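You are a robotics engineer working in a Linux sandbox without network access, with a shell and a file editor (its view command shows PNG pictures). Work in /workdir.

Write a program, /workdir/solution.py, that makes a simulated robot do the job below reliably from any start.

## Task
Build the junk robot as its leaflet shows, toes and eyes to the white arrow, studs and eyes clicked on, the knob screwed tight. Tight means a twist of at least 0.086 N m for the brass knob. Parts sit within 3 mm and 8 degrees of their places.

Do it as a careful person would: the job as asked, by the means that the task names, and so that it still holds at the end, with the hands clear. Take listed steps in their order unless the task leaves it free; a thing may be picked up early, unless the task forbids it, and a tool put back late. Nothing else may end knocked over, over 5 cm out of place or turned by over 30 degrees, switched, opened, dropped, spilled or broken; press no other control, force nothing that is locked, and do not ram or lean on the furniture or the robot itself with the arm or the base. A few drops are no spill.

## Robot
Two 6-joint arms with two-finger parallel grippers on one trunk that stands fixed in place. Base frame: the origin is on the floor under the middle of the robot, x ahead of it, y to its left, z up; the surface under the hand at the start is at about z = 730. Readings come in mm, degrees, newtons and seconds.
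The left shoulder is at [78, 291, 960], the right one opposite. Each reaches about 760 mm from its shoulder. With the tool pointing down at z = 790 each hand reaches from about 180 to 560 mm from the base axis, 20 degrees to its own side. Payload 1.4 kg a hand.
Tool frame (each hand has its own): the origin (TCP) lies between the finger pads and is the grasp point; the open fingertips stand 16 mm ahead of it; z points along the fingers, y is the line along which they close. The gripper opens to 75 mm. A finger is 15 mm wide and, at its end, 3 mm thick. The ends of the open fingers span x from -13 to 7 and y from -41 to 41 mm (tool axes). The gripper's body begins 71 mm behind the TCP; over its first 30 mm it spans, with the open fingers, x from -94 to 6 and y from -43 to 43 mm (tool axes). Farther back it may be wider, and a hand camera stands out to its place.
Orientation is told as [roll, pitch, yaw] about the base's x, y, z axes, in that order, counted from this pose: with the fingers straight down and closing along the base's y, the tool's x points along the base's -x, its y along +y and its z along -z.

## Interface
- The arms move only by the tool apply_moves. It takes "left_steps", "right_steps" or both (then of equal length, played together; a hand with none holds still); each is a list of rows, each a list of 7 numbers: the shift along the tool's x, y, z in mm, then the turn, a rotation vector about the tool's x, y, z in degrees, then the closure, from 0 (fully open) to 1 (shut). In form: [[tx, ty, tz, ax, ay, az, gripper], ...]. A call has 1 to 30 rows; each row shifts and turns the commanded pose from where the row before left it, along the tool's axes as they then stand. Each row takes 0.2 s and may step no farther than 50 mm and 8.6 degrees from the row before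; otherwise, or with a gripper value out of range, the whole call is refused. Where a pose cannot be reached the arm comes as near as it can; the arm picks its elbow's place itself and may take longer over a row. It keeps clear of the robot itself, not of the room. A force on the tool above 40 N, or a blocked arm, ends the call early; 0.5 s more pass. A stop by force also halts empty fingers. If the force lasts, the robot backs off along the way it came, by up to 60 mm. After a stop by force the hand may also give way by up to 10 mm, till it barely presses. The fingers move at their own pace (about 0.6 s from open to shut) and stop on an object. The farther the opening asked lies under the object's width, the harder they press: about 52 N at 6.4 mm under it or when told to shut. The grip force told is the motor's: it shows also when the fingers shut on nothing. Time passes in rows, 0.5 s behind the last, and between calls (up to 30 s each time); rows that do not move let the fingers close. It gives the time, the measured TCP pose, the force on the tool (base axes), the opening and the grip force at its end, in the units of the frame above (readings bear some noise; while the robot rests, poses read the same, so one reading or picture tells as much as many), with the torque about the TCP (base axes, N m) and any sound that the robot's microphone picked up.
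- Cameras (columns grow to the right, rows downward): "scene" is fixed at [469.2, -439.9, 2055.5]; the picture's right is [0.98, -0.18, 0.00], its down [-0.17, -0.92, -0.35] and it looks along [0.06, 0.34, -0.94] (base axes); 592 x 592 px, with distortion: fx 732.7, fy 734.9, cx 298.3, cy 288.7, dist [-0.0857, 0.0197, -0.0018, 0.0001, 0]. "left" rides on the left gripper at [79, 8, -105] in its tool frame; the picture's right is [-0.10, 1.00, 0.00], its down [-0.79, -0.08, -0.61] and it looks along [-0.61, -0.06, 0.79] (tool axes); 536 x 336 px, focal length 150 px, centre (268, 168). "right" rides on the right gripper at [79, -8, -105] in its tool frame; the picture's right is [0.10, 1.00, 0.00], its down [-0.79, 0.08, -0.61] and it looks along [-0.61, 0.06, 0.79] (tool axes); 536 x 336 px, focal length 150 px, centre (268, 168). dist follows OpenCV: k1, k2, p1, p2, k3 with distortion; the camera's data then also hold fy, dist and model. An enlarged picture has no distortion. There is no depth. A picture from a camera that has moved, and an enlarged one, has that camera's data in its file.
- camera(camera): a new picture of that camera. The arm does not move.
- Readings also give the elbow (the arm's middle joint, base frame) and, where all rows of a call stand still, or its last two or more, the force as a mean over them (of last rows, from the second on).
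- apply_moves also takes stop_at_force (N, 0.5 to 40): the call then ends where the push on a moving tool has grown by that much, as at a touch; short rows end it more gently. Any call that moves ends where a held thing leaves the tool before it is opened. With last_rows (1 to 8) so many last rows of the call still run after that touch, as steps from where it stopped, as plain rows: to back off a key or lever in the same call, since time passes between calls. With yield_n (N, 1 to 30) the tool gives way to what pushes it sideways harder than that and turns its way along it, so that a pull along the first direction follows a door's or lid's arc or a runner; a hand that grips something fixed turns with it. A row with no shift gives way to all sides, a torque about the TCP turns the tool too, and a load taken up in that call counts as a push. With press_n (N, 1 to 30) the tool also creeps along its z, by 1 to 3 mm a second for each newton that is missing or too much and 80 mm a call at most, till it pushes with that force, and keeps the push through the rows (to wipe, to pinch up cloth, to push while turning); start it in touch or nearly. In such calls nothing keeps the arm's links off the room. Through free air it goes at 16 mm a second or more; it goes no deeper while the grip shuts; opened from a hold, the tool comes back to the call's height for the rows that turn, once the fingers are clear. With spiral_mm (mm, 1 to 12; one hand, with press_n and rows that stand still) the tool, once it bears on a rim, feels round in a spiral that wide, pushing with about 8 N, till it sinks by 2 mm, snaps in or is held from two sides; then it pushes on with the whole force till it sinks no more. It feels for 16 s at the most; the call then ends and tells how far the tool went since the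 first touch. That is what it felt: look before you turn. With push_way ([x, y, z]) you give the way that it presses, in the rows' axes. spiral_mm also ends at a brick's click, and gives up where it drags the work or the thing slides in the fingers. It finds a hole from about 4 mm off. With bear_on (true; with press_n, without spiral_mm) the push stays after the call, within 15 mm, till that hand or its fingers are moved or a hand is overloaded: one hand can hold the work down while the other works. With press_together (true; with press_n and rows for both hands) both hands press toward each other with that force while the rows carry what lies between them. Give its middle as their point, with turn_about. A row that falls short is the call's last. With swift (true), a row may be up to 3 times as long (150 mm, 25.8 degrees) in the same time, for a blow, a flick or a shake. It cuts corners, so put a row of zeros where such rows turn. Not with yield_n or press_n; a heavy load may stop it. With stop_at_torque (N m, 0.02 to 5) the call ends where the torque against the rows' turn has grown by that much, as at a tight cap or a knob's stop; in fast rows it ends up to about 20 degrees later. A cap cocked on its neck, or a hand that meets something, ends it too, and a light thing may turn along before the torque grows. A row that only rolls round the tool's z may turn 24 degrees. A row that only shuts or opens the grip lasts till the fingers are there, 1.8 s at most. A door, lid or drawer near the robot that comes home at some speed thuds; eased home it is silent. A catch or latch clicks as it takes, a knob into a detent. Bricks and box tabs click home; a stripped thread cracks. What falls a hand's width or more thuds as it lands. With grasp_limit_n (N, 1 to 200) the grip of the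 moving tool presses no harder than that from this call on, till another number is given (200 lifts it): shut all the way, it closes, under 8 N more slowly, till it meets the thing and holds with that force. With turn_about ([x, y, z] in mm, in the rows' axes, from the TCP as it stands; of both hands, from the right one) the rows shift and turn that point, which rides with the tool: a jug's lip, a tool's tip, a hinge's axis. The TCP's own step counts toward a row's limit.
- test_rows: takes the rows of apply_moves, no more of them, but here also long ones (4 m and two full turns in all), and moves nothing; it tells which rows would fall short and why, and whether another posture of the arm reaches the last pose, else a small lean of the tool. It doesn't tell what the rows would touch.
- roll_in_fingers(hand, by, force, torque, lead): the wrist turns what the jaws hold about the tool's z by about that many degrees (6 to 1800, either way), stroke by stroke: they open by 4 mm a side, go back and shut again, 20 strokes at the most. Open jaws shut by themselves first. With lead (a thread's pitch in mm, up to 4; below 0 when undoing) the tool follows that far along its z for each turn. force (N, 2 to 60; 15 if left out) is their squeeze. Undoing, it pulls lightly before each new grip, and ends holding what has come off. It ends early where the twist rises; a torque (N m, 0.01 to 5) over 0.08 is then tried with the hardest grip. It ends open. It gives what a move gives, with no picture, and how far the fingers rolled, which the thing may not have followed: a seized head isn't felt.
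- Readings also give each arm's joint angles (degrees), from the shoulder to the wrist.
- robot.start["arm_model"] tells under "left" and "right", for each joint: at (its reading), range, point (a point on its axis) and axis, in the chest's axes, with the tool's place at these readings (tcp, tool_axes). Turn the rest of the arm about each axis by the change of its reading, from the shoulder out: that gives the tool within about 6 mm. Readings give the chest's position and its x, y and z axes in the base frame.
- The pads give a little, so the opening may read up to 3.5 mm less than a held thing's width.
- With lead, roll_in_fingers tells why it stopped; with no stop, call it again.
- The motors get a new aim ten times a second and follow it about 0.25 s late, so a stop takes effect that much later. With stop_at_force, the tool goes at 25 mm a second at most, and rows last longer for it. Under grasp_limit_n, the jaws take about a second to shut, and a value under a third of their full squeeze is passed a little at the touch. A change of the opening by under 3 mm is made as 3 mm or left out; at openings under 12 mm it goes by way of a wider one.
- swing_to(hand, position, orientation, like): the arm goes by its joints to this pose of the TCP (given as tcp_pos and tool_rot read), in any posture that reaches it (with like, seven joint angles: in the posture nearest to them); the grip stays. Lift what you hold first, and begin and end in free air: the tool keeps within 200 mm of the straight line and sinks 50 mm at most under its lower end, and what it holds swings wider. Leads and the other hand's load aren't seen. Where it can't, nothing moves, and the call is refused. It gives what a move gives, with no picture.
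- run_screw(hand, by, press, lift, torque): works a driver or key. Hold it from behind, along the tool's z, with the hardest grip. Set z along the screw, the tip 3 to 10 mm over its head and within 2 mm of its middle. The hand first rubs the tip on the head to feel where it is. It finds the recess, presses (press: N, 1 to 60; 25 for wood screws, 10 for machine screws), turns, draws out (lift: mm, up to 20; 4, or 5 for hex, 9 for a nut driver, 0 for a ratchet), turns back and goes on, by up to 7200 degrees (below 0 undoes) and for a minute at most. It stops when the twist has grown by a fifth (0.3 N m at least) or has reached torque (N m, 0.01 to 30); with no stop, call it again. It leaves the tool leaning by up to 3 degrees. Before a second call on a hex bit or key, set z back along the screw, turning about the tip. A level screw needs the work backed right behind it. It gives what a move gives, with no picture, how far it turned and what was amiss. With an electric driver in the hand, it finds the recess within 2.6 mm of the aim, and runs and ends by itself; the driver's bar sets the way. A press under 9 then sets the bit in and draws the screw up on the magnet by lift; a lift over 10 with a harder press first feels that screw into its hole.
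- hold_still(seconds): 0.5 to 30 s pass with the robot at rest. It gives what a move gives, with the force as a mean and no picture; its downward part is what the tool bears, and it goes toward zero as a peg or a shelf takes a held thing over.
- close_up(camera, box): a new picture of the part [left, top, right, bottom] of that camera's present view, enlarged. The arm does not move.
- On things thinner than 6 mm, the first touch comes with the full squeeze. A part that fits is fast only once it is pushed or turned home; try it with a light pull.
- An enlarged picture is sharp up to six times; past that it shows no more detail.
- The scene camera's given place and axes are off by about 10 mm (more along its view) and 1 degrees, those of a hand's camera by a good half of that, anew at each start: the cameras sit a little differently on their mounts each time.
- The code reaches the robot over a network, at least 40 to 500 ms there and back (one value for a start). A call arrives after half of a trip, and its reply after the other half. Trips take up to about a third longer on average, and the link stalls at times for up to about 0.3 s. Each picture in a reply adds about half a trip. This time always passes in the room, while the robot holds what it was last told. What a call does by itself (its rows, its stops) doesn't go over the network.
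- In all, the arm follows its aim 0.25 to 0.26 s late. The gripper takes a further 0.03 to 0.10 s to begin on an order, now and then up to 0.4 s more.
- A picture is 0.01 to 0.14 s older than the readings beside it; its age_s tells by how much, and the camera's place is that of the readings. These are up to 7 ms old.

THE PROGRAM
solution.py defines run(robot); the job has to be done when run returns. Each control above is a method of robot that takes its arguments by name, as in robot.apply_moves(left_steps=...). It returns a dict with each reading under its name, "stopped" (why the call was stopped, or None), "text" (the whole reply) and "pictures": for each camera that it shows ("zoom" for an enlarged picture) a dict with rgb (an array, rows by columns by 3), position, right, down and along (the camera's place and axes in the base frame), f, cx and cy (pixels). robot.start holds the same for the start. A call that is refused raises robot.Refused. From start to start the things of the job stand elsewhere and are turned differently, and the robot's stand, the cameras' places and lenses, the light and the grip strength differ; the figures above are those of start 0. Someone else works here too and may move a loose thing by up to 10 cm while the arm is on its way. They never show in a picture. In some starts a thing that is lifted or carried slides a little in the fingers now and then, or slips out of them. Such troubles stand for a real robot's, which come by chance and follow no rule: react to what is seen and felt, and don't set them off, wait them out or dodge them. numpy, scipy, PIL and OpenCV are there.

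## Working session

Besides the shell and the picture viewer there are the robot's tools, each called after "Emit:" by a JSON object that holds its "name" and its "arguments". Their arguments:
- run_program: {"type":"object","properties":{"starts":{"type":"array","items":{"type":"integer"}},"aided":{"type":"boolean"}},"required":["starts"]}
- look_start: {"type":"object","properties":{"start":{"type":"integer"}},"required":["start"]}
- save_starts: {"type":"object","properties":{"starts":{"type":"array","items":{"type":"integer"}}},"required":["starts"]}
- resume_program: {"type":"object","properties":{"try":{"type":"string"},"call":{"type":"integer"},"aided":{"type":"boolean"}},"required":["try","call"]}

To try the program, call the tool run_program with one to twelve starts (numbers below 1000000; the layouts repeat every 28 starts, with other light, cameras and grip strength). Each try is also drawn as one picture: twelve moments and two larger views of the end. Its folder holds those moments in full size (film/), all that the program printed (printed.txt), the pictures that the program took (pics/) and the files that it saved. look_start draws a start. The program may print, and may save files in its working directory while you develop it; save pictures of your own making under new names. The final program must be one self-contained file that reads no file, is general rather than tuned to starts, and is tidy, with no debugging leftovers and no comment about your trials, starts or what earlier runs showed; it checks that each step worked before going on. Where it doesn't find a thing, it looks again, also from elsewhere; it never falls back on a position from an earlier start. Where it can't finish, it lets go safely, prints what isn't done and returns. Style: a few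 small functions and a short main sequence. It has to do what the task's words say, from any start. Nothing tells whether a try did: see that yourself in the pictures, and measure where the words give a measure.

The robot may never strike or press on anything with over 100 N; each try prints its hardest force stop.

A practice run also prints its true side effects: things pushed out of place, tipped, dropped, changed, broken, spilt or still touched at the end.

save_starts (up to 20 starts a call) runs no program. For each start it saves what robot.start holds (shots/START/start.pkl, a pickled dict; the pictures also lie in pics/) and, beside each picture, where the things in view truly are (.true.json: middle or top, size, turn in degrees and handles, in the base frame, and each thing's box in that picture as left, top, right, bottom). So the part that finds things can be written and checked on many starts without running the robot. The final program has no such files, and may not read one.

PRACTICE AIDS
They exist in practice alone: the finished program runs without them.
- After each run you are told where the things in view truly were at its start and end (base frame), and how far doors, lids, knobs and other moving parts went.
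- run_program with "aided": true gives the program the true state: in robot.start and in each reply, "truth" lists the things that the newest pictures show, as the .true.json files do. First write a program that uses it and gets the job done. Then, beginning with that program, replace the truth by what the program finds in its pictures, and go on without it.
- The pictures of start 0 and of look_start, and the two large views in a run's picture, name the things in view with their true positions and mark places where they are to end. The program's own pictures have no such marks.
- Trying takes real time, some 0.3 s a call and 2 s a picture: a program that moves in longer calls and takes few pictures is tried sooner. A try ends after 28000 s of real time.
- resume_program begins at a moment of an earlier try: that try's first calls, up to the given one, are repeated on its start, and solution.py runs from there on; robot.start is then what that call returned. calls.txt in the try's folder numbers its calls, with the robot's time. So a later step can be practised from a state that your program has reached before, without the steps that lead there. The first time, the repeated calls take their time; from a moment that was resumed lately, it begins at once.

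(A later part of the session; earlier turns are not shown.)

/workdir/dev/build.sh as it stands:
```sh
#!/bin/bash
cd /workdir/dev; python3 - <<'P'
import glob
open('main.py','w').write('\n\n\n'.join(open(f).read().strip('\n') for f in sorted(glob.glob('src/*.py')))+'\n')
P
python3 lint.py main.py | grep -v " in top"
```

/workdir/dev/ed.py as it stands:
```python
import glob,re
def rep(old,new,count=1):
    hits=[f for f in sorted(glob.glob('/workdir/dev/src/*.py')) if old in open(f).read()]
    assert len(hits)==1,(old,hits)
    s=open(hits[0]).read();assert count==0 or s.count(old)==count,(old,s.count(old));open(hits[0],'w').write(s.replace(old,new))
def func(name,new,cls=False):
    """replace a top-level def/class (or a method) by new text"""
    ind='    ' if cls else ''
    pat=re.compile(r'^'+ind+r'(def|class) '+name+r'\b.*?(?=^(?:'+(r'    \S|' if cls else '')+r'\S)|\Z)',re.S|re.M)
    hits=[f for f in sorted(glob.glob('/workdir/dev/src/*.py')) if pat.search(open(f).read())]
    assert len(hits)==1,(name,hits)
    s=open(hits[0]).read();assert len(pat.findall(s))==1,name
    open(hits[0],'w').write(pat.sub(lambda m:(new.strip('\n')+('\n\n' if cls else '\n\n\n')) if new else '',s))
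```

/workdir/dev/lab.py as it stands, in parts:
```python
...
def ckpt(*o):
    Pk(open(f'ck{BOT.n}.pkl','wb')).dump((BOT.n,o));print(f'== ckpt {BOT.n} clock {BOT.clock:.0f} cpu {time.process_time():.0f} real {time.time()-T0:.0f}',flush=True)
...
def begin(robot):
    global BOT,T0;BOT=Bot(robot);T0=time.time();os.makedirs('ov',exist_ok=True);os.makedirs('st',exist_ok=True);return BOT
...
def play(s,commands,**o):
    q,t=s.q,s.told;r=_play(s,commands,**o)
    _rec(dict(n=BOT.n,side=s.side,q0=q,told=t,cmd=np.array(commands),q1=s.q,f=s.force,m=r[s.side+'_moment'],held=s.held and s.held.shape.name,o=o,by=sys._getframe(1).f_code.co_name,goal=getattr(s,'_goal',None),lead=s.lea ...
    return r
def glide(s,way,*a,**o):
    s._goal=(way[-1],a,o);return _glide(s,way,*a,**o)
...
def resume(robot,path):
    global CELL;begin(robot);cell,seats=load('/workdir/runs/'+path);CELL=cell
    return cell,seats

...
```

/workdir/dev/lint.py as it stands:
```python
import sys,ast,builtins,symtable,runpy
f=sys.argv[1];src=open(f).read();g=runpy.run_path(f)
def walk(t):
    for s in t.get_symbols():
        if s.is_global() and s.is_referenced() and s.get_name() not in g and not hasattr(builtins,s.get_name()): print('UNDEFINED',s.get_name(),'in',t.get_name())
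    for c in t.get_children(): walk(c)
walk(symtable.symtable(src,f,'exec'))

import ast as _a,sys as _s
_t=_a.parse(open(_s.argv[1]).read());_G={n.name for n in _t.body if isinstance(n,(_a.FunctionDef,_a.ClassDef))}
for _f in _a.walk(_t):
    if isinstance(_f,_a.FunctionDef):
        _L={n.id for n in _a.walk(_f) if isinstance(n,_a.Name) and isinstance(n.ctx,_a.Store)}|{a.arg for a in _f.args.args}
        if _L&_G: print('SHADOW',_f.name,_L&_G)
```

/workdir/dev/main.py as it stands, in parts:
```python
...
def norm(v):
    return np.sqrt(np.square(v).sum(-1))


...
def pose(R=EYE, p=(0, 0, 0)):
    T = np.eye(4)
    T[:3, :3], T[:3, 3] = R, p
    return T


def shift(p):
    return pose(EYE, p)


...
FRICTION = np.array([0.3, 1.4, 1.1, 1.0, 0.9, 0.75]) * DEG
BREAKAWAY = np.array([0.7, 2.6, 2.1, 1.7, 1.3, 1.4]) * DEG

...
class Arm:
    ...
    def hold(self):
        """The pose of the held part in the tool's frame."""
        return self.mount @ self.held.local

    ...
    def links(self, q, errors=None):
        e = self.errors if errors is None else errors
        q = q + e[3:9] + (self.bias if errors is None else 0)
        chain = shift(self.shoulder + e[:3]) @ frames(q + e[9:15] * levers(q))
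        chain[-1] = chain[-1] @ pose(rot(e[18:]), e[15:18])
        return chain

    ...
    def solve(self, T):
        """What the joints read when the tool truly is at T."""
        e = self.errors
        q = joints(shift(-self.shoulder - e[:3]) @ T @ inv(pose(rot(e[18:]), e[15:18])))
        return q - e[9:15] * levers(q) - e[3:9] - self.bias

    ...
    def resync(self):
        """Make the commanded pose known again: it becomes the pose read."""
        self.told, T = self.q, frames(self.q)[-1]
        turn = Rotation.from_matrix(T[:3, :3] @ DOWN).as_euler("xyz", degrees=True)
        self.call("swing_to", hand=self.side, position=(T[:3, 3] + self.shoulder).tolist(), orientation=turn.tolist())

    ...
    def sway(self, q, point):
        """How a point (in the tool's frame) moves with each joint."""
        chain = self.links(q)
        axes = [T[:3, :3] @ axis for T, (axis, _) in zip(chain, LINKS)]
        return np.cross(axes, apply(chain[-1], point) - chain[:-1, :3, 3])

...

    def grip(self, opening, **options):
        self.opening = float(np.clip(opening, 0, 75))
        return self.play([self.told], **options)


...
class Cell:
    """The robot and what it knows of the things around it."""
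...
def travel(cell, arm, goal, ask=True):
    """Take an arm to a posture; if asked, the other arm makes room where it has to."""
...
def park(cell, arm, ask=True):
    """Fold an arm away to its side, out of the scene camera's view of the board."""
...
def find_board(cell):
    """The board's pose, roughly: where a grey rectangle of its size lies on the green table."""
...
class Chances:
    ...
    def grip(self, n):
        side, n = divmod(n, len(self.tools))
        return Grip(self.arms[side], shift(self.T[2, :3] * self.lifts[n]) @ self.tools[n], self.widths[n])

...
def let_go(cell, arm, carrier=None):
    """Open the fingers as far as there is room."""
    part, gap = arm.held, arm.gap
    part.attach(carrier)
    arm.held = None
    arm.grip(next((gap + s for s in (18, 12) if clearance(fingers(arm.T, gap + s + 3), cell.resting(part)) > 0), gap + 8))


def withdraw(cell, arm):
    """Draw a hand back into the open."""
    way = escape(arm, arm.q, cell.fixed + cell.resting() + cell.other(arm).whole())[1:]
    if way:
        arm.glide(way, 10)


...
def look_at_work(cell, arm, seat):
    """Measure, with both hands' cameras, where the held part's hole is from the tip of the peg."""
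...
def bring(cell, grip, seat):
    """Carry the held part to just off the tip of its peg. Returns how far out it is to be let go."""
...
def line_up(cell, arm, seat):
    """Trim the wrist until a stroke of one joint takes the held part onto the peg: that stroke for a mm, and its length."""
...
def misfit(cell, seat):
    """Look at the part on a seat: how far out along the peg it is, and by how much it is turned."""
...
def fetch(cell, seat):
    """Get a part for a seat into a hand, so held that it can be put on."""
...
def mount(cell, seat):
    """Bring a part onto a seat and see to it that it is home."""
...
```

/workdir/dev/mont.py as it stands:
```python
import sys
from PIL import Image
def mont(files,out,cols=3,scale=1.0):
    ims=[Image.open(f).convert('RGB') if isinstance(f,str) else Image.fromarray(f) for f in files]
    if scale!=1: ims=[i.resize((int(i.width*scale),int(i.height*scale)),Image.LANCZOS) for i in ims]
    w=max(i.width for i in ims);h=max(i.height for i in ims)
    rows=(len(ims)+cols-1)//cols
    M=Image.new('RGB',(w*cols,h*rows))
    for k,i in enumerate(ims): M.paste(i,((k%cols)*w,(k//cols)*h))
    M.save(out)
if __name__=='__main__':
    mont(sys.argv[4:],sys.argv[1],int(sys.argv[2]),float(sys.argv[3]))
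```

Emit:
{"name": "run_program", "arguments": {"starts": [0,1,4,5,9]}}

```text
start 0: the program ran to its end; ended at 818 s after 512 calls; force stops 0; side effects: none; picture: runs/022_start0/film.png
truly, at the start (base frame, mm): iron stand middle [527.0, 32.0, 791.0], turned -45.0 degrees; copper shoe middle [354.0, 74.0, 748.0], turned 114.0 degrees; red cotton reel middle [620.0, -73.0, 758.0], turned -46.0 degrees; china bead middle [343.0, -118.0, 737.0], turned -143.0 degrees; copper shoe middle [319.0, -8.0, 748.0], turned -26.0 degrees; red cotton reel middle [400.0, -66.0, 758.0], turned 38.0 degrees; china bead middle [450.0, -124.0, 749.0], turned -87.0 degrees; tea tin middle [414.0, 258.0, 824.0], turned 136.0 degrees; spring arm middle [553.0, -69.0, 748.0], turned 131.0 degrees; spring arm middle [739.0, -52.0, 748.0], turned -161.0 degrees; red cog middle [395.0, 45.0, 748.0], turned 138.0 degrees; collar cog middle [426.0, 122.0, 748.0], turned -45.0 degrees; spice tin middle [660.0, 7.0, 760.0], turned -45.0 degrees; bell dome middle [370.0, 175.0, 753.0], turned -45.0 degrees; blue bead middle [482.0, 124.0, 749.0], turned -31.0 degrees; shoulder stud middle [269.0, 78.0, 748.0], turned -45.0 degrees
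truly, at the end (base frame, mm): iron stand middle [527.0, 32.0, 791.0], turned -45.0 degrees; copper shoe middle [533.0, 11.0, 764.0], turned -45.0 degrees; red cotton reel middle [541.0, 19.0, 786.0], turned -20.0 degrees; china bead middle [513.0, 46.0, 809.0], turned -115.0 degrees; copper shoe middle [505.0, 38.0, 764.0], turned -46.0 degrees; red cotton reel middle [513.0, 46.0, 786.0], turned 52.0 degrees; china bead middle [540.0, 19.0, 809.0], turned -74.0 degrees; tea tin middle [522.0, 27.0, 898.0], turned -45.0 degrees; spring arm middle [553.0, -69.0, 748.0], turned 131.0 degrees; spring arm middle [739.0, -52.0, 748.0], turned -161.0 degrees; red cog middle [395.0, 45.0, 748.0], turned 138.0 degrees; collar cog middle [426.0, 122.0, 748.0], turned -45.0 degrees; spice tin middle [660.0, 7.0, 760.0], turned -45.0 degrees; bell dome middle [370.0, 175.0, 753.0], turned -45.0 degrees; blue bead middle [482.0, 124.0, 749.0], turned -31.0 degrees; shoulder stud middle [269.0, 78.0, 748.0], turned -45.0 degrees
8]
#464   plan 0.46
#464 take tea tin left lean 37.5 [332.73 100.15 824.2 ]
#468   sees 0.69 0.75 [ 0.07 -0.12 -0.    0.   -0.    0.17]
#470   sees 0.69 0.7 [-0.4  -0.59 -0.    0.   -0.   -0.15]
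#472   trim 1 [ 0.18 -0.12 -0.33]
#473   gap 5.0 6 [-1.1  0.2 -0.7]
#475   hold 1 0.66 [-0.24 -0.82  0.03  0.22 -0.13 -0.2 ]
#475   mounting 0.19 0.0
#478   hold 1 0.63 [-0.1   0.03 -0.17  0.03 -0.11 -0.03]
#482   work [0.73 0.71] [-2.23 -2.02 14.83] [0.44 0.49 0.  ] [-1.5  1.1 -2.4]
#494   trim 12 [-0.45 -0.08 -1.73]
#496   work [0.74 0.71] [ 3.17  1.84 15.02] [ 0.45 -0.67  0.  ] [ 1.5 -0.7 -1.8]
#498   trim 2 [-0.13 -0.21 -1.36]
#500   work [0.74 0.72] [ 3.01  0.66 14.93] [ 0.33 -0.53  0.  ] [ 0.4 -0.4 -0.9]
#500   trim 0 [ 0.18  0.15 -1.27]
#503   work [0.73 0.74] [-0.68 -0.3  -3.  ] [1.18 1.21 0.  ] [ 0.1  0.  -0.8]
#506   work [0.74 0.76] [ -0.13   0.31 -24.47] [0.   0.23 0.  ] [ 0.9 -0.9  0.3]
#512   seat 0.59 [ 0.02  0.22 -0.28] [-0.08  0.04 -0.29]
== ckpt 512 clock 816 cpu 74 real 809

start 1: the program ran to its end; ended at 1047 s after 489 calls; force stops 0; side effects: none; picture: runs/022_start1/film.png
truly, at the start (base frame, mm): iron stand middle [456.0, 103.0, 791.0], turned -45.0 degrees; copper shoe middle [550.0, 166.0, 748.0], turned 138.0 degrees; red cotton reel middle [238.0, 90.0, 758.0], turned 51.0 degrees; china bead middle [478.0, -51.0, 749.0], turned 33.0 degrees; copper shoe middle [327.0, -57.0, 747.0], turned 157.0 degrees; red cotton reel middle [495.0, 208.0, 758.0], turned -95.0 degrees; china bead middle [342.0, 83.0, 749.0], turned 34.0 degrees; tea tin middle [357.0, 313.0, 824.0], turned 129.0 degrees; spring arm middle [633.0, 27.0, 748.0], turned -45.0 degrees; spring arm middle [668.0, -8.0, 748.0], turned -45.0 degrees; red cog middle [262.0, 189.0, 748.0], turned 113.0 degrees; collar cog middle [411.0, 209.0, 748.0], turned 57.0 degrees; spice tin middle [589.0, 77.0, 760.0], turned -45.0 degrees; bell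 dome middle [299.0, 245.0, 753.0], turned -45.0 degrees; blue bead middle [255.0, 7.0, 740.0], turned 158.0 degrees; shoulder stud middle [384.0, 32.0, 748.0], turned 15.0 degrees
truly, at the end (base frame, mm): iron stand middle [456.0, 103.0, 791.0], turned -45.0 degrees; copper shoe middle [462.0, 81.0, 764.0], turned -44.0 degrees; red cotton reel middle [443.0, 116.0, 786.0], turned 82.0 degrees; china bead middle [470.0, 89.0, 809.0], turned 40.0 degrees; copper shoe middle [434.0, 108.0, 764.0], turned -47.0 degrees; red cotton reel middle [470.0, 90.0, 786.0], turned -95.0 degrees; china bead middle [443.0, 116.0, 809.0], turned 48.0 degrees; tea tin middle [451.0, 98.0, 898.0], turned -45.0 degrees; spring arm middle [633.0, 27.0, 748.0], turned -45.0 degrees; spring arm middle [668.0, -8.0, 748.0], turned -45.0 degrees; red cog middle [262.0, 189.0, 748.0], turned 113.0 degrees; collar cog middle [411.0, 209.0, 748.0], turned 57.0 degrees; spice tin middle [589.0, 77.0, 760.0], turned -45.0 degrees; bell dome middle [299.0, 245.0, 753.0], turned -45.0 degrees; blue bead middle [255.0, 7.0, 740.0], turned 159.0 degrees; shoulder stud middle [384.0, 32.0, 748.0], turned 15.0 degrees
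439   plan 0.61
#439 take tea tin left lean 22.5 [369.69 315.11 824.2 ]
#444   sees 0.63 0.8 [ 0.03  0.11  0.    0.   -0.   -0.45]
#446   sees 0.64 0.79 [-0.11  0.28  0.    0.   -0.    0.09]
#449   trim 2 [ 0.36 -0.81  0.39]
#450   gap 5.0 6 [-1.6  0.   0.3]
#452   hold 1 0.59 [-0.42 -0.76 -0.04  0.55 -0.07 -0.28]
#452   mounting 0.35 0.0
#456   hold 5 0.5 [ 0.37 -0.14  0.58  2.09  2.13  0.57]
#460   work [0.61 0.74] [-3.33  4.62 14.82] [ 0.95 -0.46 -0.  ] [-0.4 -0.1 -1.5]
#470   trim 10 [0.38 0.05 1.15]
#472   work [0.64 0.73] [ 4.04 -0.32 12.85] [-0.93 -0.18 -0.  ] [-4.   0.8 -3.9]
#474   trim 2 [-0.79 -0.03 -1.96]
#476   work [0.65 0.73] [ 3.68  1.69 12.95] [-0.57 -0.39 -0.  ] [-0.1  0.4 -1.6]
#476   trim 0 [-0.81 -0.01 -1.27]
#479   work [0.72 0.72] [-0.39 -0.09 -5.37] [0.33 1.76 0.  ] [-4.2  0.8 -3.2]
#482   work [0.71 0.71] [ -0.34  -0.11 -23.99] [-0.53  0.32  0.  ] [ 0.8 -0.6 -0.6]
#489   seat 0.55 [-0.24  0.2   0.03] [-0.17 -0.11 -0.03]
== ckpt 489 clock 1045 cpu 111 real 987

start 4: the program ran to its end; ended at 272 s after 141 calls; force stops 0; side effects: figure base is still touched; picture: runs/022_start4/film.png
truly, at the start (base frame, mm): iron stand middle [437.0, 185.0, 791.0], turned -132.0 degrees; copper shoe middle [416.0, -75.0, 747.0], turned 129.0 degrees; red cotton reel middle [262.0, 177.0, 758.0], turned -144.0 degrees; china bead middle [355.0, 119.0, 749.0], turned 2.0 degrees; copper shoe middle [437.0, -5.0, 748.0], turned 80.0 degrees; red cotton reel middle [294.0, 75.0, 758.0], turned -126.0 degrees; china bead middle [578.0, 39.0, 749.0], turned -60.0 degrees; tea tin middle [382.0, 351.0, 824.0], turned -45.0 degrees; spring arm middle [649.0, 3.0, 744.0], turned -82.0 degrees; spring arm middle [525.0, 94.0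, 748.0], turned -130.0 degrees; red cog middle [459.0, 66.0, 748.0], turned -134.0 degrees; collar cog middle [356.0, 264.0, 748.0], turned -45.0 degrees; spice tin middle [589.0, 148.0, 760.0], turned -45.0 degrees; bell dome middle [299.0, 316.0, 753.0], turned -45.0 degrees; blue bead middle [268.0, 243.0, 749.0], turned -134.0 degrees; shoulder stud middle [198.0, 219.0, 748.0], turned -45.0 degrees
truly, at the end (base frame, mm): iron stand middle [436.0, 179.0, 791.0], turned -111.0 degrees; copper shoe middle [416.0, -75.0, 747.0], turned 129.0 degrees; red cotton reel middle [262.0, 177.0, 758.0], turned -144.0 degrees; china bead middle [355.0, 119.0, 749.0], turned 2.0 degrees; copper shoe middle [437.0, -5.0, 748.0], turned 80.0 degrees; red cotton reel middle [294.0, 75.0, 758.0], turned -126.0 degrees; china bead middle [578.0, 39.0, 749.0], turned -60.0 degrees; tea tin middle [382.0, 351.0, 824.0], turned -45.0 degrees; spring arm middle [649.0, 3.0, 744.0], turned -82.0 degrees; spring arm middle [525.0, 94.0, 748.0], turned -130.0 degrees; red cog middle [459.0, 66.0, 748.0], turned -134.0 degrees; collar cog middle [356.0, 264.0, 748.0], turned -45.0 degrees; spice tin middle [589.0, 148.0, 760.0], turned -45.0 degrees; bell dome middle [299.0, 316.0, 753.0], turned -45.0 degrees; blue bead middle [268.0, 243.0, 749.0], turned -134.0 degrees; shoulder stud middle [198.0, 219.0, 748.0], turned -45.0 degrees
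.61] [-0.38 -1.01 -0.89]
== ckpt 131 clock 249 cpu 54 real 247
#131 turn stand left 95.42 95.42
#135   sees 0.69 0.81 [-0.39 -0.03  0.    0.   -0.   -0.04]
#137   sees 0.7 0.81 [-0.2  -0.67  0.    0.    0.   -0.02]
#138   trim 0 [ 0.82 -0.23  0.47]
#139   gap 43.5 44.0 [-3.8  0.4 -0.1]
Traceback (most recent call last):
  File "/workdir/dev/lab.py", line 44, in glide
    s._goal=(way[-1],a,o);return _glide(s,way,*a,**o)
                                 ~~~~~~^^^^^^^^^^^^^^
  File "/workdir/dev/main.py", line 698, in glide
    reply = self.play(commands + [commands[-1]] * 2 + [path[-1] + self.lead.mean(0)], **options)
  File "/workdir/dev/lab.py", line 40, in play
    q,t=s.q,s.told;r=_play(s,commands,**o)
                     ~~~~~^^^^^^^^^^^^^^^^
  File "/workdir/dev/main.py", line 678, in play
    raise Trouble(reply["stopped"] or f"the {self.side} arm falls short")
main.Trouble: stopped in row 27 (left hand): the held thing left the tool; the commanded pose is now the measured one

start 5: the program ran to its end; ended at 212 s after 121 calls; force stops 0; side effects: none; picture: runs/022_start5/film.png
truly, at the start (base frame, mm): iron stand middle [436.0, 101.0, 791.0], turned -5.0 degrees; copper shoe middle [312.0, 159.0, 748.0], turned -158.0 degrees; red cotton reel middle [342.0, 194.0, 758.0], turned 137.0 degrees; china bead middle [324.0, -68.0, 741.0], turned -45.0 degrees; copper shoe middle [368.0, -9.0, 748.0], turned 136.0 degrees; red cotton reel middle [409.0, -40.0, 758.0], turned -137.0 degrees; china bead middle [593.0, -78.0, 749.0], turned 72.0 degrees; tea tin middle [382.0, 280.0, 824.0], turned -45.0 degrees; spring arm middle [544.0, -158.0, 747.0], turned 81.0 degrees; spring arm middle [660.0, 35.0, 748.0], turned 145.0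 degrees; red cog middle [242.0, 47.0, 748.0], turned 126.0 degrees; collar cog middle [567.0, -17.0, 748.0], turned 41.0 degrees; spice tin middle [589.0, 77.0, 760.0], turned -45.0 degrees; bell dome middle [299.0, 245.0, 753.0], turned -45.0 degrees; blue bead middle [474.0, -29.0, 749.0], turned 151.0 degrees; shoulder stud middle [247.0, 115.0, 748.0], turned -70.0 degrees
truly, at the end (base frame, mm): iron stand middle [436.0, 101.0, 791.0], turned -5.0 degrees; copper shoe middle [312.0, 159.0, 748.0], turned -158.0 degrees; red cotton reel middle [342.0, 194.0, 758.0], turned 137.0 degrees; china bead middle [324.0, -68.0, 741.0], turned -45.0 degrees; copper shoe middle [368.0, -9.0, 748.0], turned 136.0 degrees; red cotton reel middle [409.0, -40.0, 758.0], turned -137.0 degrees; china bead middle [593.0, -78.0, 749.0], turned 72.0 degrees; tea tin middle [382.0, 280.0, 824.0], turned -45.0 degrees; spring arm middle [544.0, -158.0, 747.0], turned 81.0 degrees; spring arm middle [660.0, 35.0, 748.0], turned 145.0 degrees; red cog middle [242.0, 47.0, 748.0], turned 126.0 degrees; collar cog middle [567.0, -17.0, 748.0], turned 41.0 degrees; spice tin middle [589.0, 77.0, 760.0], turned -45.0 degrees; bell dome middle [299.0, 245.0, 753.0], turned -45.0 degrees; blue bead middle [474.0, -29.0, 749.0], turned 151.0 degrees; shoulder stud middle [247.0, 115.0, 748.0], turned -70.0 degrees
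8  -2.62]
#115   tried 14 [(' cog', 0.62, 0), (' cog', 0.62, 0), (' cog', 0.61, 0), (' cog', 0.61, 0), (' cog', 0.61, 0), (' cog', 0.36, 173)]
#115 examined red cog 0.62 [238.39  44.14 748.31] [-0.19 -0.02  0.21]
#120 SOUND right hand out of reach, approached as far as the arm can: row 9 (row 9: the arm would meet the other arm; short by 24.0 mm and 3.0 degrees)
Traceback (most recent call last):
  File "/workdir/dev/lab.py", line 44, in glide
    s._goal=(way[-1],a,o);return _glide(s,way,*a,**o)
                                 ~~~~~~^^^^^^^^^^^^^^
  File "/workdir/dev/main.py", line 698, in glide
    reply = self.play(commands + [commands[-1]] * 2 + [path[-1] + self.lead.mean(0)], **options)
  File "/workdir/dev/lab.py", line 40, in play
    q,t=s.q,s.told;r=_play(s,commands,**o)
                     ~~~~~^^^^^^^^^^^^^^^^
  File "/workdir/dev/main.py", line 678, in play
    raise Trouble(reply["stopped"] or f"the {self.side} arm falls short")
main.Trouble: the right arm falls short

start 9: the program ran to its end; ended at 948 s after 546 calls; force stops 0; side effects: none; picture: runs/022_start9/film.png
truly, at the start (base frame, mm): iron stand middle [444.0, 118.0, 791.0], turned -44.0 degrees; copper shoe middle [233.0, 34.0, 745.0], turned -37.0 degrees; red cotton reel middle [392.0, 197.0, 758.0], turned -131.0 degrees; china bead middle [226.0, 135.0, 749.0], turned 162.0 degrees; copper shoe middle [499.0, -132.0, 748.0], turned 91.0 degrees; red cotton reel middle [342.0, -115.0, 743.0], turned 136.0 degrees; china bead middle [298.0, 143.0, 749.0], turned -46.0 degrees; tea tin middle [366.0, 294.0, 824.0], turned -44.0 degrees; spring arm middle [430.0, -45.0, 748.0], turned -21.0 degrees; spring arm middle [659.0, 23.0, 748.0], turned 143.0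 degrees; red cog middle [508.0, 21.0, 748.0], turned -23.0 degrees; collar cog middle [313.0, 207.0, 748.0], turned -20.0 degrees; spice tin middle [578.0, 95.0, 760.0], turned -44.0 degrees; bell dome middle [284.0, 258.0, 753.0], turned -44.0 degrees; blue bead middle [273.0, 12.0, 749.0], turned -75.0 degrees; shoulder stud middle [264.0, 104.0, 748.0], turned 163.0 degrees
truly, at the end (base frame, mm): iron stand middle [444.0, 118.0, 791.0], turned -44.0 degrees; copper shoe middle [451.0, 97.0, 764.0], turned -42.0 degrees; red cotton reel middle [431.0, 131.0, 786.0], turned -165.0 degrees; china bead middle [458.0, 105.0, 809.0], turned 120.0 degrees; copper shoe middle [423.0, 123.0, 764.0], turned -44.0 degrees; red cotton reel middle [458.0, 105.0, 786.0], turned 134.0 degrees; china bead middle [430.0, 130.0, 809.0], turned -41.0 degrees; tea tin middle [439.0, 112.0, 898.0], turned -44.0 degrees; spring arm middle [430.0, -45.0, 748.0], turned -21.0 degrees; spring arm middle [659.0, 23.0, 748.0], turned 143.0 degrees; red cog middle [508.0, 22.0, 748.0], turned -23.0 degrees; collar cog middle [313.0, 207.0, 748.0], turned -20.0 degrees; spice tin middle [578.0, 95.0, 760.0], turned -44.0 degrees; bell dome middle [284.0, 258.0, 753.0], turned -44.0 degrees; blue bead middle [273.0, 12.0, 749.0], turned -75.0 degrees; shoulder stud middle [264.0, 104.0, 748.0], turned 163.0 degrees
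l 873
#498   plan 0.23
#498 take tea tin left lean 15.0 [385.5  309.93 824.2 ]
#502   sees 0.53 0.81 [ 0.39 -0.16 -0.   -0.    0.   -0.05]
#504   sees 0.57 0.79 [-0.05 -0.38  0.    0.   -0.   -0.02]
#514   trim 9 [-0.08  0.09 -0.18]
#515   gap 5.1 6 [ 0.4 -0.2 -0.4]
#517   hold 1 0.54 [-0.39 -0.38  0.1   0.08 -0.1  -0.11]
#517   mounting 0.17 0.0
#520   hold 1 0.55 [ 0.26 -0.71 -0.33  0.79  0.33 -0.38]
#524   work [0.68 0.77] [-4.51 -3.3   7.62] [0.47 0.71 0.  ] [-0.7  0.1 -2. ]
#527   trim 3 [-0.03  0.06 -0.98]
#529   work [0.66 0.76] [1.83 1.44 8.03] [ 0.41 -0.56  0.  ] [-1.8  0.8 -1.6]
#530   trim 1 [-0.02  0.29 -1.02]
#532   work [0.66 0.78] [2.08 0.31 7.92] [ 0.18 -0.42  0.  ] [ 1.5 -0.8 -0.8]
#532   trim 0 [ 0.18  0.22 -1.05]
#535   work [0.67 0.77] [-0.39 -0.32 -3.03] [0.71 0.8  0.  ] [ 1.  -0.3 -0.2]
#538   work [0.71 0.77] [ -0.42  -0.64 -23.93] [-0.12 -0.38 -0.  ] [ 1.9 -1.4  1.5]
#546   seat 0.5 [-0.46 -0.43 -0.02] [ 0.24 -0.27  0.12]
== ckpt 546 clock 947 cpu 120 real 947
```

```bash
cd /workdir
cat > solution.py <<'E'
import sys; sys.path.insert(0,'/workdir/dev')
from lab import *
np.set_printoptions(precision=2,suppress=True,linewidth=200)
def run(robot):
    bot=begin(robot);cell=Cell(bot);find_board(cell);out=[]
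    for arm in cell.arms: arm.resync()
    park(cell,cell.arms[0]);arm=cell.arms[1];arm.grip(0)
    K=np.array([80,80,80,20,20,20.])
    for bearing,lean in ((0.46,25),(0.9,40)):
        R=rot(Z*bearing)@rot(-Y*lean*DEG)@DOWN
        travel(cell,arm,arm.solve(pose(R,[545,-55,830])))
        try: arm.go(pose(R,[545,-55,700]),5,False,stop_at_force=4)
        except Trouble as t: print(t)
        q0=arm.q;J=arm.sway(q0,Z*16)/1000;print('touch',arm.T[:3,3])
        for F in [(0,0,-3),(0,0,-6),(0,0,-10),(0,0,-15),(0,0,-20),(4,0,-20),(-4,0,-20),(0,4,-20),(0,-4,-20),(0,0,-25),(0,0,-15),(0,0,-8),(0,0,0)]:
            try: r=arm.play(list(np.linspace(arm.told,q0+J@F/K,4)[1:])+[q0+J@F/K]*3)
            except Trouble as t: print(t);break
            f=np.array(r['right_mean force']);m=np.array(r['right_moment'])
            out.append((q0,arm.q,arm.told,f,m))
            ch=arm.links(arm.q);ax=np.array([T[:3,:3]@a for T,(a,_) in zip(ch,LINKS)])
            tau=arm.sway(arm.q,0*Z)@f/1000+ax@m
            print(F,f,m,'lag',(arm.told-arm.q)/DEG,'tau',tau,'moved',(arm.q-q0)/DEG,file=open('o.txt','a'))
        arm.go(shift(Z*60)@arm.T,10)
    pickle.dump(out,open('press.pkl','wb'))
E
```

```text
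(no output)
```

Emit:
{"name": "run_program", "arguments": {"starts": [9], "aided": true}}

```text
start 9: the program ran to its end; ended at 80 s after 38 calls; force stops 0; side effects: none; picture: runs/023_start9/film.png
truly, at the start (base frame, mm): iron stand middle [444.0, 118.0, 791.0], turned -44.0 degrees; copper shoe middle [233.0, 34.0, 745.0], turned -37.0 degrees; red cotton reel middle [392.0, 197.0, 758.0], turned -131.0 degrees; china bead middle [226.0, 135.0, 749.0], turned 162.0 degrees; copper shoe middle [499.0, -132.0, 748.0], turned 91.0 degrees; red cotton reel middle [342.0, -115.0, 743.0], turned 136.0 degrees; china bead middle [298.0, 143.0, 749.0], turned -46.0 degrees; tea tin middle [366.0, 294.0, 824.0], turned -44.0 degrees; spring arm middle [430.0, -45.0, 748.0], turned -21.0 degrees; spring arm middle [659.0, 23.0, 748.0], turned 143.0 degrees; red cog middle [508.0, 21.0, 748.0], turned -23.0 degrees; collar cog middle [313.0, 207.0, 748.0], turned -20.0 degrees; spice tin middle [578.0, 95.0, 760.0], turned -44.0 degrees; bell dome middle [284.0, 258.0, 753.0], turned -44.0 degrees; blue bead middle [273.0, 12.0, 749.0], turned -75.0 degrees; shoulder stud middle [264.0, 104.0, 748.0], turned 163.0 degrees
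truly, at the end (base frame, mm): iron stand middle [444.0, 118.0, 791.0], turned -44.0 degrees; copper shoe middle [233.0, 34.0, 745.0], turned -37.0 degrees; red cotton reel middle [392.0, 197.0, 758.0], turned -131.0 degrees; china bead middle [226.0, 135.0, 749.0], turned 162.0 degrees; copper shoe middle [499.0, -132.0, 748.0], turned 91.0 degrees; red cotton reel middle [342.0, -115.0, 743.0], turned 136.0 degrees; china bead middle [298.0, 143.0, 749.0], turned -46.0 degrees; tea tin middle [366.0, 294.0, 824.0], turned -44.0 degrees; spring arm middle [430.0, -45.0, 748.0], turned -21.0 degrees; spring arm middle [659.0, 23.0, 748.0], turned 143.0 degrees; red cog middle [508.0, 22.0, 748.0], turned -23.0 degrees; collar cog middle [313.0, 207.0, 748.0], turned -20.0 degrees; spice tin middle [578.0, 95.0, 760.0], turned -44.0 degrees; bell dome middle [284.0, 258.0, 753.0], turned -44.0 degrees; blue bead middle [273.0, 12.0, 749.0], turned -75.0 degrees; shoulder stud middle [264.0, 104.0, 748.0], turned 163.0 degrees
stopped in row 16 (right hand): the force on the tool changed by as much as was asked; the commanded pose now lies on the row's line, as far along as the tool got
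touch [541.3 -56.9 769. ]
stopped in row 15 (right hand): the force on the tool changed by as much as was asked; the commanded pose now lies on the row's line, as far along as the tool got
touch [545.1 -53.2 773.6]
```

```bash
cd /workdir; cat runs/023_start9/o.txt
```

```text
(0, 0, -3) [-1.56 -0.71  1.72] [ 0.02  0.01 -0.01] lag [ 0.03  1.06  0.51  0.66 -0.01  0.03] tau [ 0.03 -0.56  0.06  0.31  0.03  0.02] moved [-0.03  0.07  0.14 -0.1   0.01 -0.03]
(0, 0, -6) [3.52 1.81 6.55] [-0.04  0.06  0.01] lag [-0.07  1.87  1.54  1.05  0.04 -0.06] tau [ 0.02 -4.09 -3.14 -1.24 -0.   -0.01] moved [ 0.07  0.39 -0.25  0.06 -0.03  0.06]
(0, 0, -10) [2.33 1.53 9.69] [-0.06  0.12 -0.06] lag [-0.03  3.2   2.4   1.86 -0.08 -0.02] tau [ 0.11 -5.43 -3.6  -1.07  0.03  0.07] moved [ 0.03  0.56 -0.25 -0.01  0.09  0.03]
(0, 0, -15) [ 2.5   1.55 14.43] [-0.1   0.15 -0.02] lag [-0.09  4.88  3.39  2.97 -0.05 -0.08] tau [ 0.11 -7.88 -4.99 -1.33  0.01  0.02] moved [ 0.09  0.77 -0.17 -0.2   0.07  0.08]
(0, 0, -20) [ 1.3   1.23 19.15] [-0.07  0.11  0.01] lag [-0.09  6.83  3.74  4.45 -0.14 -0.08] tau [  0.28 -10.11  -5.98  -1.35   0.08   0.01] moved [ 0.09  0.7   0.56 -0.76  0.17  0.08]
(4, 0, -20) [-3.42  0.29 17.29] [-0.07  0.08 -0.03] lag [-0.59  6.45  2.71  2.19 -0.92 -0.2 ] tau [ 0.93 -8.27 -3.95 -0.19  0.25  0.09] moved [-0.12  0.56  0.71 -1.07  0.01 -0.02]
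(-4, 0, -20) [ 3.89  1.33 19.75] [-0.08  0.12  0.01] lag [0.29 7.39 4.07 7.14 0.61 0.12] tau [ -0.31 -10.83  -6.89  -1.9   -0.1   -0.04] moved [ 0.42  0.66  1.1  -0.87  0.36  0.11]
(0, 4, -20) [-1.46 -2.65 17.74] [-0.05  0.08 -0.05] lag [0.89 6.89 2.78 3.74 1.57 0.27] tau [-0.95 -8.58 -4.22 -0.33 -0.3  -0.03] moved [ 0.5   0.38  1.07 -1.35  0.32  0.19]
(0, -4, -20) [-0.44  2.94 18.14] [-0.02  0.09 -0.01] lag [-1.29  7.26  3.72  5.96 -1.78 -0.35] tau [ 1.5  -9.45 -5.45 -1.14  0.48  0.14] moved [-0.11  0.54  1.02 -0.96 -0.05 -0.1 ]
(0, 0, -25) [-1.02  0.35 22.47] [-0.04  0.09 -0.02] lag [-0.1   8.72  4.23  5.75 -0.17  0.01] tau [  0.39 -11.32  -6.11  -0.96   0.13   0.06] moved [ 0.1   0.69  1.14 -1.13  0.21 -0.  ]
(0, 0, -15) [-2.14 -0.93 13.3 ] [-0.03  0.04 -0.01] lag [-0.1   5.55  1.98  3.91 -0.04 -0.09] tau [ 0.06 -6.36 -3.04 -0.16  0.01  0.01] moved [ 0.1   0.1   1.24 -1.14  0.06  0.09]
(0, 0, -8) [-2.97 -1.42  6.85] [-0.02  0.01 -0.02] lag [-0.08  3.21  0.55  2.65  0.05 -0.07] tau [ 0.02 -2.89 -0.9   0.4  -0.01  0.01] moved [ 0.08 -0.2   1.17 -1.17 -0.03  0.07]
(0, 0, 0) [-3.46 -1.89 -0.06] [ 0.02 -0.03 -0.01] lag [-0.05  0.48 -0.43  0.05  0.02 -0.05] tau [-0.08  0.74  1.27  0.9  -0.02  0.  ] moved [ 0.05 -0.48  0.43 -0.05 -0.02  0.05]
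(0, 0, -3) [1.37 0.44 2.51] [-0.03  0.07 -0.03] lag [-0.03  1.03  0.63  1.09 -0.25 -0.06] tau [-0.15 -1.5  -1.23 -0.5  -0.    0.01] moved [ 0.03  0.11  0.07 -0.08 -0.02  0.07]
(0, 0, -6) [1.11 0.8  5.15] [-0.06  0.06  0.02] lag [ 0.06  2.01  1.41  2.05 -0.57 -0.04] tau [ 0.13 -2.86 -2.03 -0.76  0.15 -0.03] moved [-0.06  0.27 -0.   -0.03  0.02  0.04]
(0, 0, -10) [1.9  0.58 9.64] [-0.04  0.09 -0.03] lag [ 0.03  3.37  2.29  3.52 -0.88 -0.03] tau [-0.22 -5.31 -3.66 -1.36  0.17  0.  ] moved [-0.03  0.44  0.06 -0.16 -0.03  0.03]
(0, 0, -15) [ 0.91 -0.38 15.69] [-0.05  0.1  -0.05] lag [-0.01  5.09  3.22  5.61 -1.39 -0.05] tau [-0.46 -8.2  -5.08 -1.71  0.27  0.03] moved [ 0.01  0.62  0.31 -0.58  0.04  0.05]
(0, 0, -20) [-0.53 -0.6  18.58] [-0.09  0.06 -0.05] lag [-0.12  6.8   4.25  7.21 -1.79 -0.16] tau [-0.21 -9.42 -5.46 -1.71  0.4   0.04] moved [ 0.12  0.83  0.45 -0.49 -0.02  0.17]
(4, 0, -20) [-4.29 -0.53 18.07] [-0.03  0.03 -0.05] lag [-0.68  6.37  3.19  5.2  -2.75 -0.46] tau [ 0.75 -8.56 -4.15 -0.99  0.74  0.18] moved [-0.05  0.73  0.55 -0.88 -0.11  0.07]
(-4, 0, -20) [ 2.23 -0.4  20.18] [-0.06  0.04 -0.06] lag [ 0.32  7.45  4.29 10.36 -1.09  0.18] tau [ -0.81 -10.74  -6.89  -2.46   0.27  -0.03] moved [ 0.41  0.7   1.37 -1.25  0.34  0.22]
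(0, 4, -20) [-1.71 -3.54 18.48] [-0.03  0.03  0.  ] lag [ 0.93  6.85  3.11  7.23 -0.46  0.09] tau [-1.27 -8.98 -4.68 -1.3   0.17 -0.03] moved [ 0.47  0.55  1.18 -1.55  0.43  0.23]
(0, -4, -20) [-0.92  2.03 18.86] [ 0.    0.08 -0.04] lag [-1.19  7.19  3.7   9.17 -3.78 -0.33] tau [ 1.16 -9.68 -5.78 -1.91  0.9   0.16] moved [-0.22  0.66  1.42 -1.42  0.2   0.02]
(0, 0, -25) [-1.4  -0.77 22.06] [-0.03  0.06 -0.03] lag [-0.11  8.65  4.5   9.8  -2.66 -0.13] tau [ -0.05 -11.02  -6.2   -1.9    0.63   0.08] moved [ 0.11  0.88  1.38 -1.4   0.39  0.14]
(0, 0, -15) [-2.92 -1.09 13.74] [ 0.   -0.01  0.  ] lag [-0.03  5.4   2.32  6.47 -1.59 -0.14] tau [ 0.19 -6.55 -3.22 -0.82  0.48  0.07] moved [ 0.03  0.32  1.21 -1.43  0.24  0.14]
(0, 0, -8) [-2.19 -0.96  8.36] [-0.01  0.   -0.02] lag [-0.03  3.05  0.75  4.15 -1.01 -0.05] tau [ 0.06 -3.9  -1.8  -0.4   0.27  0.06] moved [ 0.03  0.    1.13 -1.47  0.29  0.05]
(0, 0, 0) [-2.51 -0.79  0.24] [ 0.01 -0.03  0.  ] lag [ 0.11  0.39 -1.03  1.06 -0.35 -0.04] tau [0.24 0.33 0.82 0.5  0.1  0.05] moved [-0.11 -0.39  1.03 -1.06  0.35  0.04]
```

```bash
cd /workdir/dev
cat > /tmp/e.py <<'E'
from ed import *
rep('''BREAKAWAY = np.array''','''STIFFNESS = np.array([75, 78, 80, 13, 13, 13]) * 1000.0
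BREAKAWAY = np.array''')
rep('''    def grip(self, opening''','''    def push(self, force, point):
        """Press with a force at a point (in the tool's frame), then ease off."""
        lead = self.sway(self.q, point) @ force / STIFFNESS
        ramp = np.r_[np.linspace(0, 1, int(norm(force) / 2) + 2), 1, 1, 1, 0.7, 0.4, 0.1]
        return self.play(self.q + self.lead.mean(0) + np.outer(ramp, lead))

    def grip(self, opening''')
E
PYTHONPATH=. python3 /tmp/e.py; ./build.sh
cat > ../solution.py <<'E'
import sys; sys.path.insert(0,'/workdir/dev')
from lab import *
def run(robot):
  try:
    cell,seats=resume(robot,'022_start0/ck512.pkl')
    main.best_turn=lambda *a:0
    for k,s in enumerate(seats[7:9]):
        grip=fetch(cell,s);arm=grip.arm;bring(cell,grip,s)
        stroke,length=line_up(cell,arm,s)
        arm.glide([arm.q+stroke*(length+8)],4,False);look_at_work(cell,arm,s);ckpt(cell,seats)
        for F in (3,6,10,15,20,28):
            r=arm.push(-Z*F,arm.hold[:3,3]);print('F',F,set(r)-set(robot.start));look_at_work(cell,arm,s)
        s.part=arm.held;let_go(cell,arm,s.host);withdraw(cell,arm);print(misfit(cell,s));ckpt(cell,seats)
    for s in seats[9:14]:
        mount(cell,s);ckpt(cell,seats)
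  except Exception: traceback.print_exc(limit=-4,file=sys.stdout)
E
```

```text
(no output)
```

Emit:
{"name": "resume_program", "arguments": {"try": "022_start0", "call": 512}}

```text
start 0: the program ran to its end; ended at 1034 s after 147 calls; force stops 0; side effects: figure heart is still touched; picture: runs/024_start0/film.png
truly, at the start (base frame, mm): iron stand middle [527.0, 32.0, 791.0], turned -45.0 degrees; copper shoe middle [354.0, 74.0, 748.0], turned 114.0 degrees; red cotton reel middle [620.0, -73.0, 758.0], turned -46.0 degrees; china bead middle [343.0, -118.0, 737.0], turned -143.0 degrees; copper shoe middle [319.0, -8.0, 748.0], turned -26.0 degrees; red cotton reel middle [400.0, -66.0, 758.0], turned 38.0 degrees; china bead middle [450.0, -124.0, 749.0], turned -87.0 degrees; tea tin middle [414.0, 258.0, 824.0], turned 136.0 degrees; spring arm middle [553.0, -69.0, 748.0], turned 131.0 degrees; spring arm middle [739.0, -52.0, 748.0], turned -161.0 degrees; red cog middle [395.0, 45.0, 748.0], turned 138.0 degrees; collar cog middle [426.0, 122.0, 748.0], turned -45.0 degrees; spice tin middle [660.0, 7.0, 760.0], turned -45.0 degrees; bell dome middle [370.0, 175.0, 753.0], turned -45.0 degrees; blue bead middle [482.0, 124.0, 749.0], turned -31.0 degrees; shoulder stud middle [269.0, 78.0, 748.0], turned -45.0 degrees
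truly, at the end (base frame, mm): iron stand middle [527.0, 32.0, 791.0], turned -45.0 degrees; copper shoe middle [533.0, 11.0, 764.0], turned -45.0 degrees; red cotton reel middle [540.0, 19.0, 786.0], turned -20.0 degrees; china bead middle [513.0, 45.0, 809.0], turned -113.0 degrees; copper shoe middle [505.0, 38.0, 764.0], turned -46.0 degrees; red cotton reel middle [513.0, 46.0, 786.0], turned 52.0 degrees; china bead middle [540.0, 19.0, 809.0], turned -73.0 degrees; tea tin middle [522.0, 27.0, 898.0], turned -45.0 degrees; spring arm middle [553.0, -69.0, 748.0], turned 131.0 degrees; spring arm middle [739.0, -52.0, 748.0], turned -161.0 degrees; red cog middle [397.0, 43.0, 748.0], turned 129.0 degrees; collar cog middle [426.0, 122.0, 748.0], turned -45.0 degrees; spice tin middle [660.0, 7.0, 760.0], turned -45.0 degrees; bell dome middle [370.0, 175.0, 753.0], turned -45.0 degrees; blue bead middle [482.0, 124.0, 749.0], turned -31.0 degrees; shoulder stud middle [548.0, 12.0, 892.0], turned -76.0 degrees
-0.5   0.24  0.   -0.   -0.    0.  ]
#588   trim 0 [-0.16  0.36 -0.02]
#589   gap 13.9 15 [-0.2 -0.7  0.3]
#591   hold 1 0.61 [ 0.11  0.03 -0.26 -0.04  0.02 -0.01]
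#591   mounting 0.28 0.0
#598   hold 1 0.61 [ 0.05 -0.08 -0.06  0.39  0.33 -0.41]
#602   work [0.66 0.72] [-2.46  2.23 12.37] [-2.16 -0.17  0.  ] [-4.6 -2.9 -1.8]
#609   trim 7 [-0.19 -0.09 -0.64]
#611   work [0.63 0.72] [-1.09  1.74 12.37] [-2.27 -0.11  0.  ] [-2.3 -0.5 -0.5]
#618   trim 7 [-0.6   0.04 -0.94]
#620   work [0.7  0.72] [ 0.59  1.57 12.34] [-2.25 -0.2   0.01] [ 0.   0.5 -0.3]
#620   trim 0 [-0.44 -0.16 -0.56]
#623   work [0.58 0.69] [0.26 0.72 1.03] [-2.3   1.92 -0.  ] [-6.7 -3.3 -0.8]
== ckpt 623 clock 988 cpu 9 real 320
F 3 {"right joints allow a turn about the tool's z of"}
#626   work [0.61 0.7 ] [0.31 0.81 0.87] [-1.91  2.14 -0.  ] [-6.  -2.5 -1.7]
F 6 {"right joints allow a turn about the tool's z of"}
#629   work [0.61 0.68] [ 0.32 -0.85 -1.06] [-1.87  2.24 -0.01] [-1.6  0.  -0.3]
F 10 {"right joints allow a turn about the tool's z of"}
#632   work [0.62 0.68] [ 0.42 -0.93 -1.47] [-1.89  2.6  -0.01] [-2.1 -2.3 -0.9]
F 15 {"right joints allow a turn about the tool's z of"}
#635   work [0.65 0.65] [ 0.44 -0.58 -3.3 ] [-1.67  3.61 -0.01] [-5.2 -2.2 -1.7]
F 20 {"right joints allow a turn about the tool's z of"}
#638   work [0.63 0.65] [ 0.3  -0.38 -5.4 ] [-0.21  3.92 -0.02] [3.2 2.3 2.8]
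#639 SOUND heard: snap
F 28 {'heard', "right joints allow a turn about the tool's z of"}
#641   work [0.65 0.67] [-0.05 -0.07 -7.02] [ 1.13  2.55 -0.04] [ 0.2 -0.2  4.8]
#647   seat 0.68 [ 0.   -0.12  0.14] [ 0.4   0.49 13.1 ]
(np.float64(0.14058937062520727), 0)
== ckpt 647 clock 1017 cpu 12 real 468
#647   plan 0.56
#647 take red cog left lean 30.0 [386.67  44.85 748.1 ]
#651   sees 0.64 0.89 [ 0.28  0.27 -0.    0.   -0.    0.26]
#653   sees 0.64 0.91 [ 0.02  0.52 -0.   -0.   -0.    0.08]
#658   trim 4 [-0.72  0.69 -0.08]
#659   gap 28.8 16 [ 0.8 -0.5 -0.2]
Traceback (most recent call last):
  File "/workdir/dev/main.py", line 1865, in mount
    put_on(cell, fetch(cell, seat), seat)
                 ~~~~~^^^^^^^^^^^^
  File "/workdir/dev/main.py", line 1853, in fetch
    lift(cell, grip, part)
    ~~~~^^^^^^^^^^^^^^^^^^
  File "/workdir/dev/main.py", line 1641, in lift
    pick(cell, grip, part)
    ~~~~^^^^^^^^^^^^^^^^^^
  File "/workdir/dev/main.py", line 1610, in pick
    raise Trouble(f"the {part.shape.name} is not between the fingers")
main.Trouble: the red cog is not between the fingers
```

```bash
cd /workdir/runs/024_start0; head -42 printed.txt | cut -c1-150; ls ov | tr '\n' ' '; python3 ../../dev/mont.py /tmp/m.png 2 0.6 ov/0623_work.jpg ov/0641_work.jpg ov/0647_seat.jpg ov/0653_see.jpg
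```

```text
#512   plan 0.52
#512 take shoulder stud left lean 22.5 [431.13 -47.57 748.05]
#518   sees 0.73 0.89 [ 0.32 -0.   -0.    0.    0.   -0.06]
#520   sees 0.73 0.89 [-0.18  0.1  -0.    0.   -0.    0.  ]
#522   trim 1 [-0.79 -0.09 -0.46]
#523   gap 13.9 15 [ 1.3 -1.   0.3]
#525   hold 1 0.68 [-0.06 -0.14 -0.59  0.25 -0.67 -0.01]
#525   mounting 0.09 0.0
#533   hold 1 0.68 [ 0.07  0.03 -0.09  0.01  0.32  0.07]
#537   work [0.7  0.69] [ 0.33 -1.47 13.39] [ 0.66  0.19 -0.  ] [ 2.2 -0.8 -0.5]
#541   trim 4 [-0.07  0.14 -1.43]
#543   work [0.67 0.68] [ 2.58 -1.1  14.25] [ 0.52 -0.33  0.  ] [-0.9  0.3 -0.4]
#548   trim 5 [-0.15  0.41 -0.75]
#550   work [0.68 0.67] [ 1.87 -0.5  14.29] [ 1.19 -0.85 -0.  ] [ 1.8  0.1 -0.6]
#551   trim 1 [ 0.17  0.22 -0.61]
#553   work [0.71 0.67] [ 1.66 -0.1  14.29] [ 1.6  -1.16 -0.  ] [1.1 0.  0. ]
#553   trim 0 [ 0.31  0.31 -0.57]
#556   work [0.69 0.65] [-0.42 -0.19 -5.4 ] [ 2.46  0.73 -0.03] [-1.7  1.1  0.6]
== ckpt 556 clock 892 cpu 4 real 134
F 3 {"left joints allow a turn about the tool's z of"}
#559   work [0.68 0.66] [-0.39 -0.2  -5.42] [ 2.26  0.64 -0.04] [-3.2  2.  -0.8]
F 6 {"left joints allow a turn about the tool's z of"}
#562   work [0.66 0.66] [-0.4  -0.22 -5.44] [ 2.27  0.68 -0.04] [-1.6  1.1 -0.5]
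F 10 {"left joints allow a turn about the tool's z of"}
#565   work [0.68 0.66] [-0.32 -0.25 -5.52] [ 2.31  0.85 -0.05] [0.1 0.  2.3]
F 15 {"left joints allow a turn about the tool's z of"}
#568   work [0.7  0.66] [-0.28 -0.09 -5.53] [ 2.42  0.92 -0.05] [-2.3  0.5  2.7]
#569 SOUND heard: snap
F 20 {"left joints allow a turn about the tool's z of", 'heard'}
#571   work [0.6  0.65] [-0.17  0.09 -6.88] [ 0.89  0.51 -0.02] [-2.8  1.7 -0.1]
F 28 {"left joints allow a turn about the tool's z of"}
#574   work [0.55 0.64] [-0.11  0.05 -6.91] [ 0.07  0.01 -0.  ] [-1.8  0.9  1.2]
#581   seat 0.6 [-0.1  -0.    0.05] [ 1.14  0.05 58.85]
(np.float64(0.05311837904696404), 0)
== ckpt 581 clock 927 cpu 7 real 265
#581   plan 0.94
#581 take shoulder stud right lean 37.5 [260.6   79.9  748.05]
#585   sees 0.76 0.89 [ 0.72  0.79 -0.    0.   -0.    0.16]
#587   sees 0.74 0.89 [-0.5   0.24  0.   -0.   -0.    0.  ]
#588   trim 0 [-0.16  0.36 -0.02]
#589   gap 13.9 15 [-0.2 -0.7  0.3]
#591   hold 1 0.61 [ 0.11  0.03 -0.26 -0.04  0.02 -0.01]
0517_hand.jpg 0518_see.jpg 0520_see.jpg 0525_hold.jpg 0533_hold.jpg 0534_hand.jpg 0535_hand.jpg 0537_work.jpg 0543_work.jpg 0550_work.jpg 0553_work.jpg 0556_work.jpg 0559_work.jpg 0562_work.jpg 0565_work.jpg 0568_work.jpg 0571_work.jpg 0574_work.jpg 0577_hand.jpg 0580_hand.jpg 0581_seat.jpg 0584_hand.jpg 0585_see.jpg 0587_see.jpg 0591_hold.jpg 0598_hold.jpg 0599_hand.jpg 0600_hand.jpg 0602_work.jpg 0611_work.jpg 0620_work.jpg 0623_work.jpg 0626_work.jpg 0629_work.jpg 0632_work.jpg 0635_work.jpg 0638_work.jpg 0641_work.jpg 0644_hand.jpg 0646_hand.jpg 0647_seat.jpg 0650_hand.jpg 0651_see.jpg 0653_see.jpg 
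```

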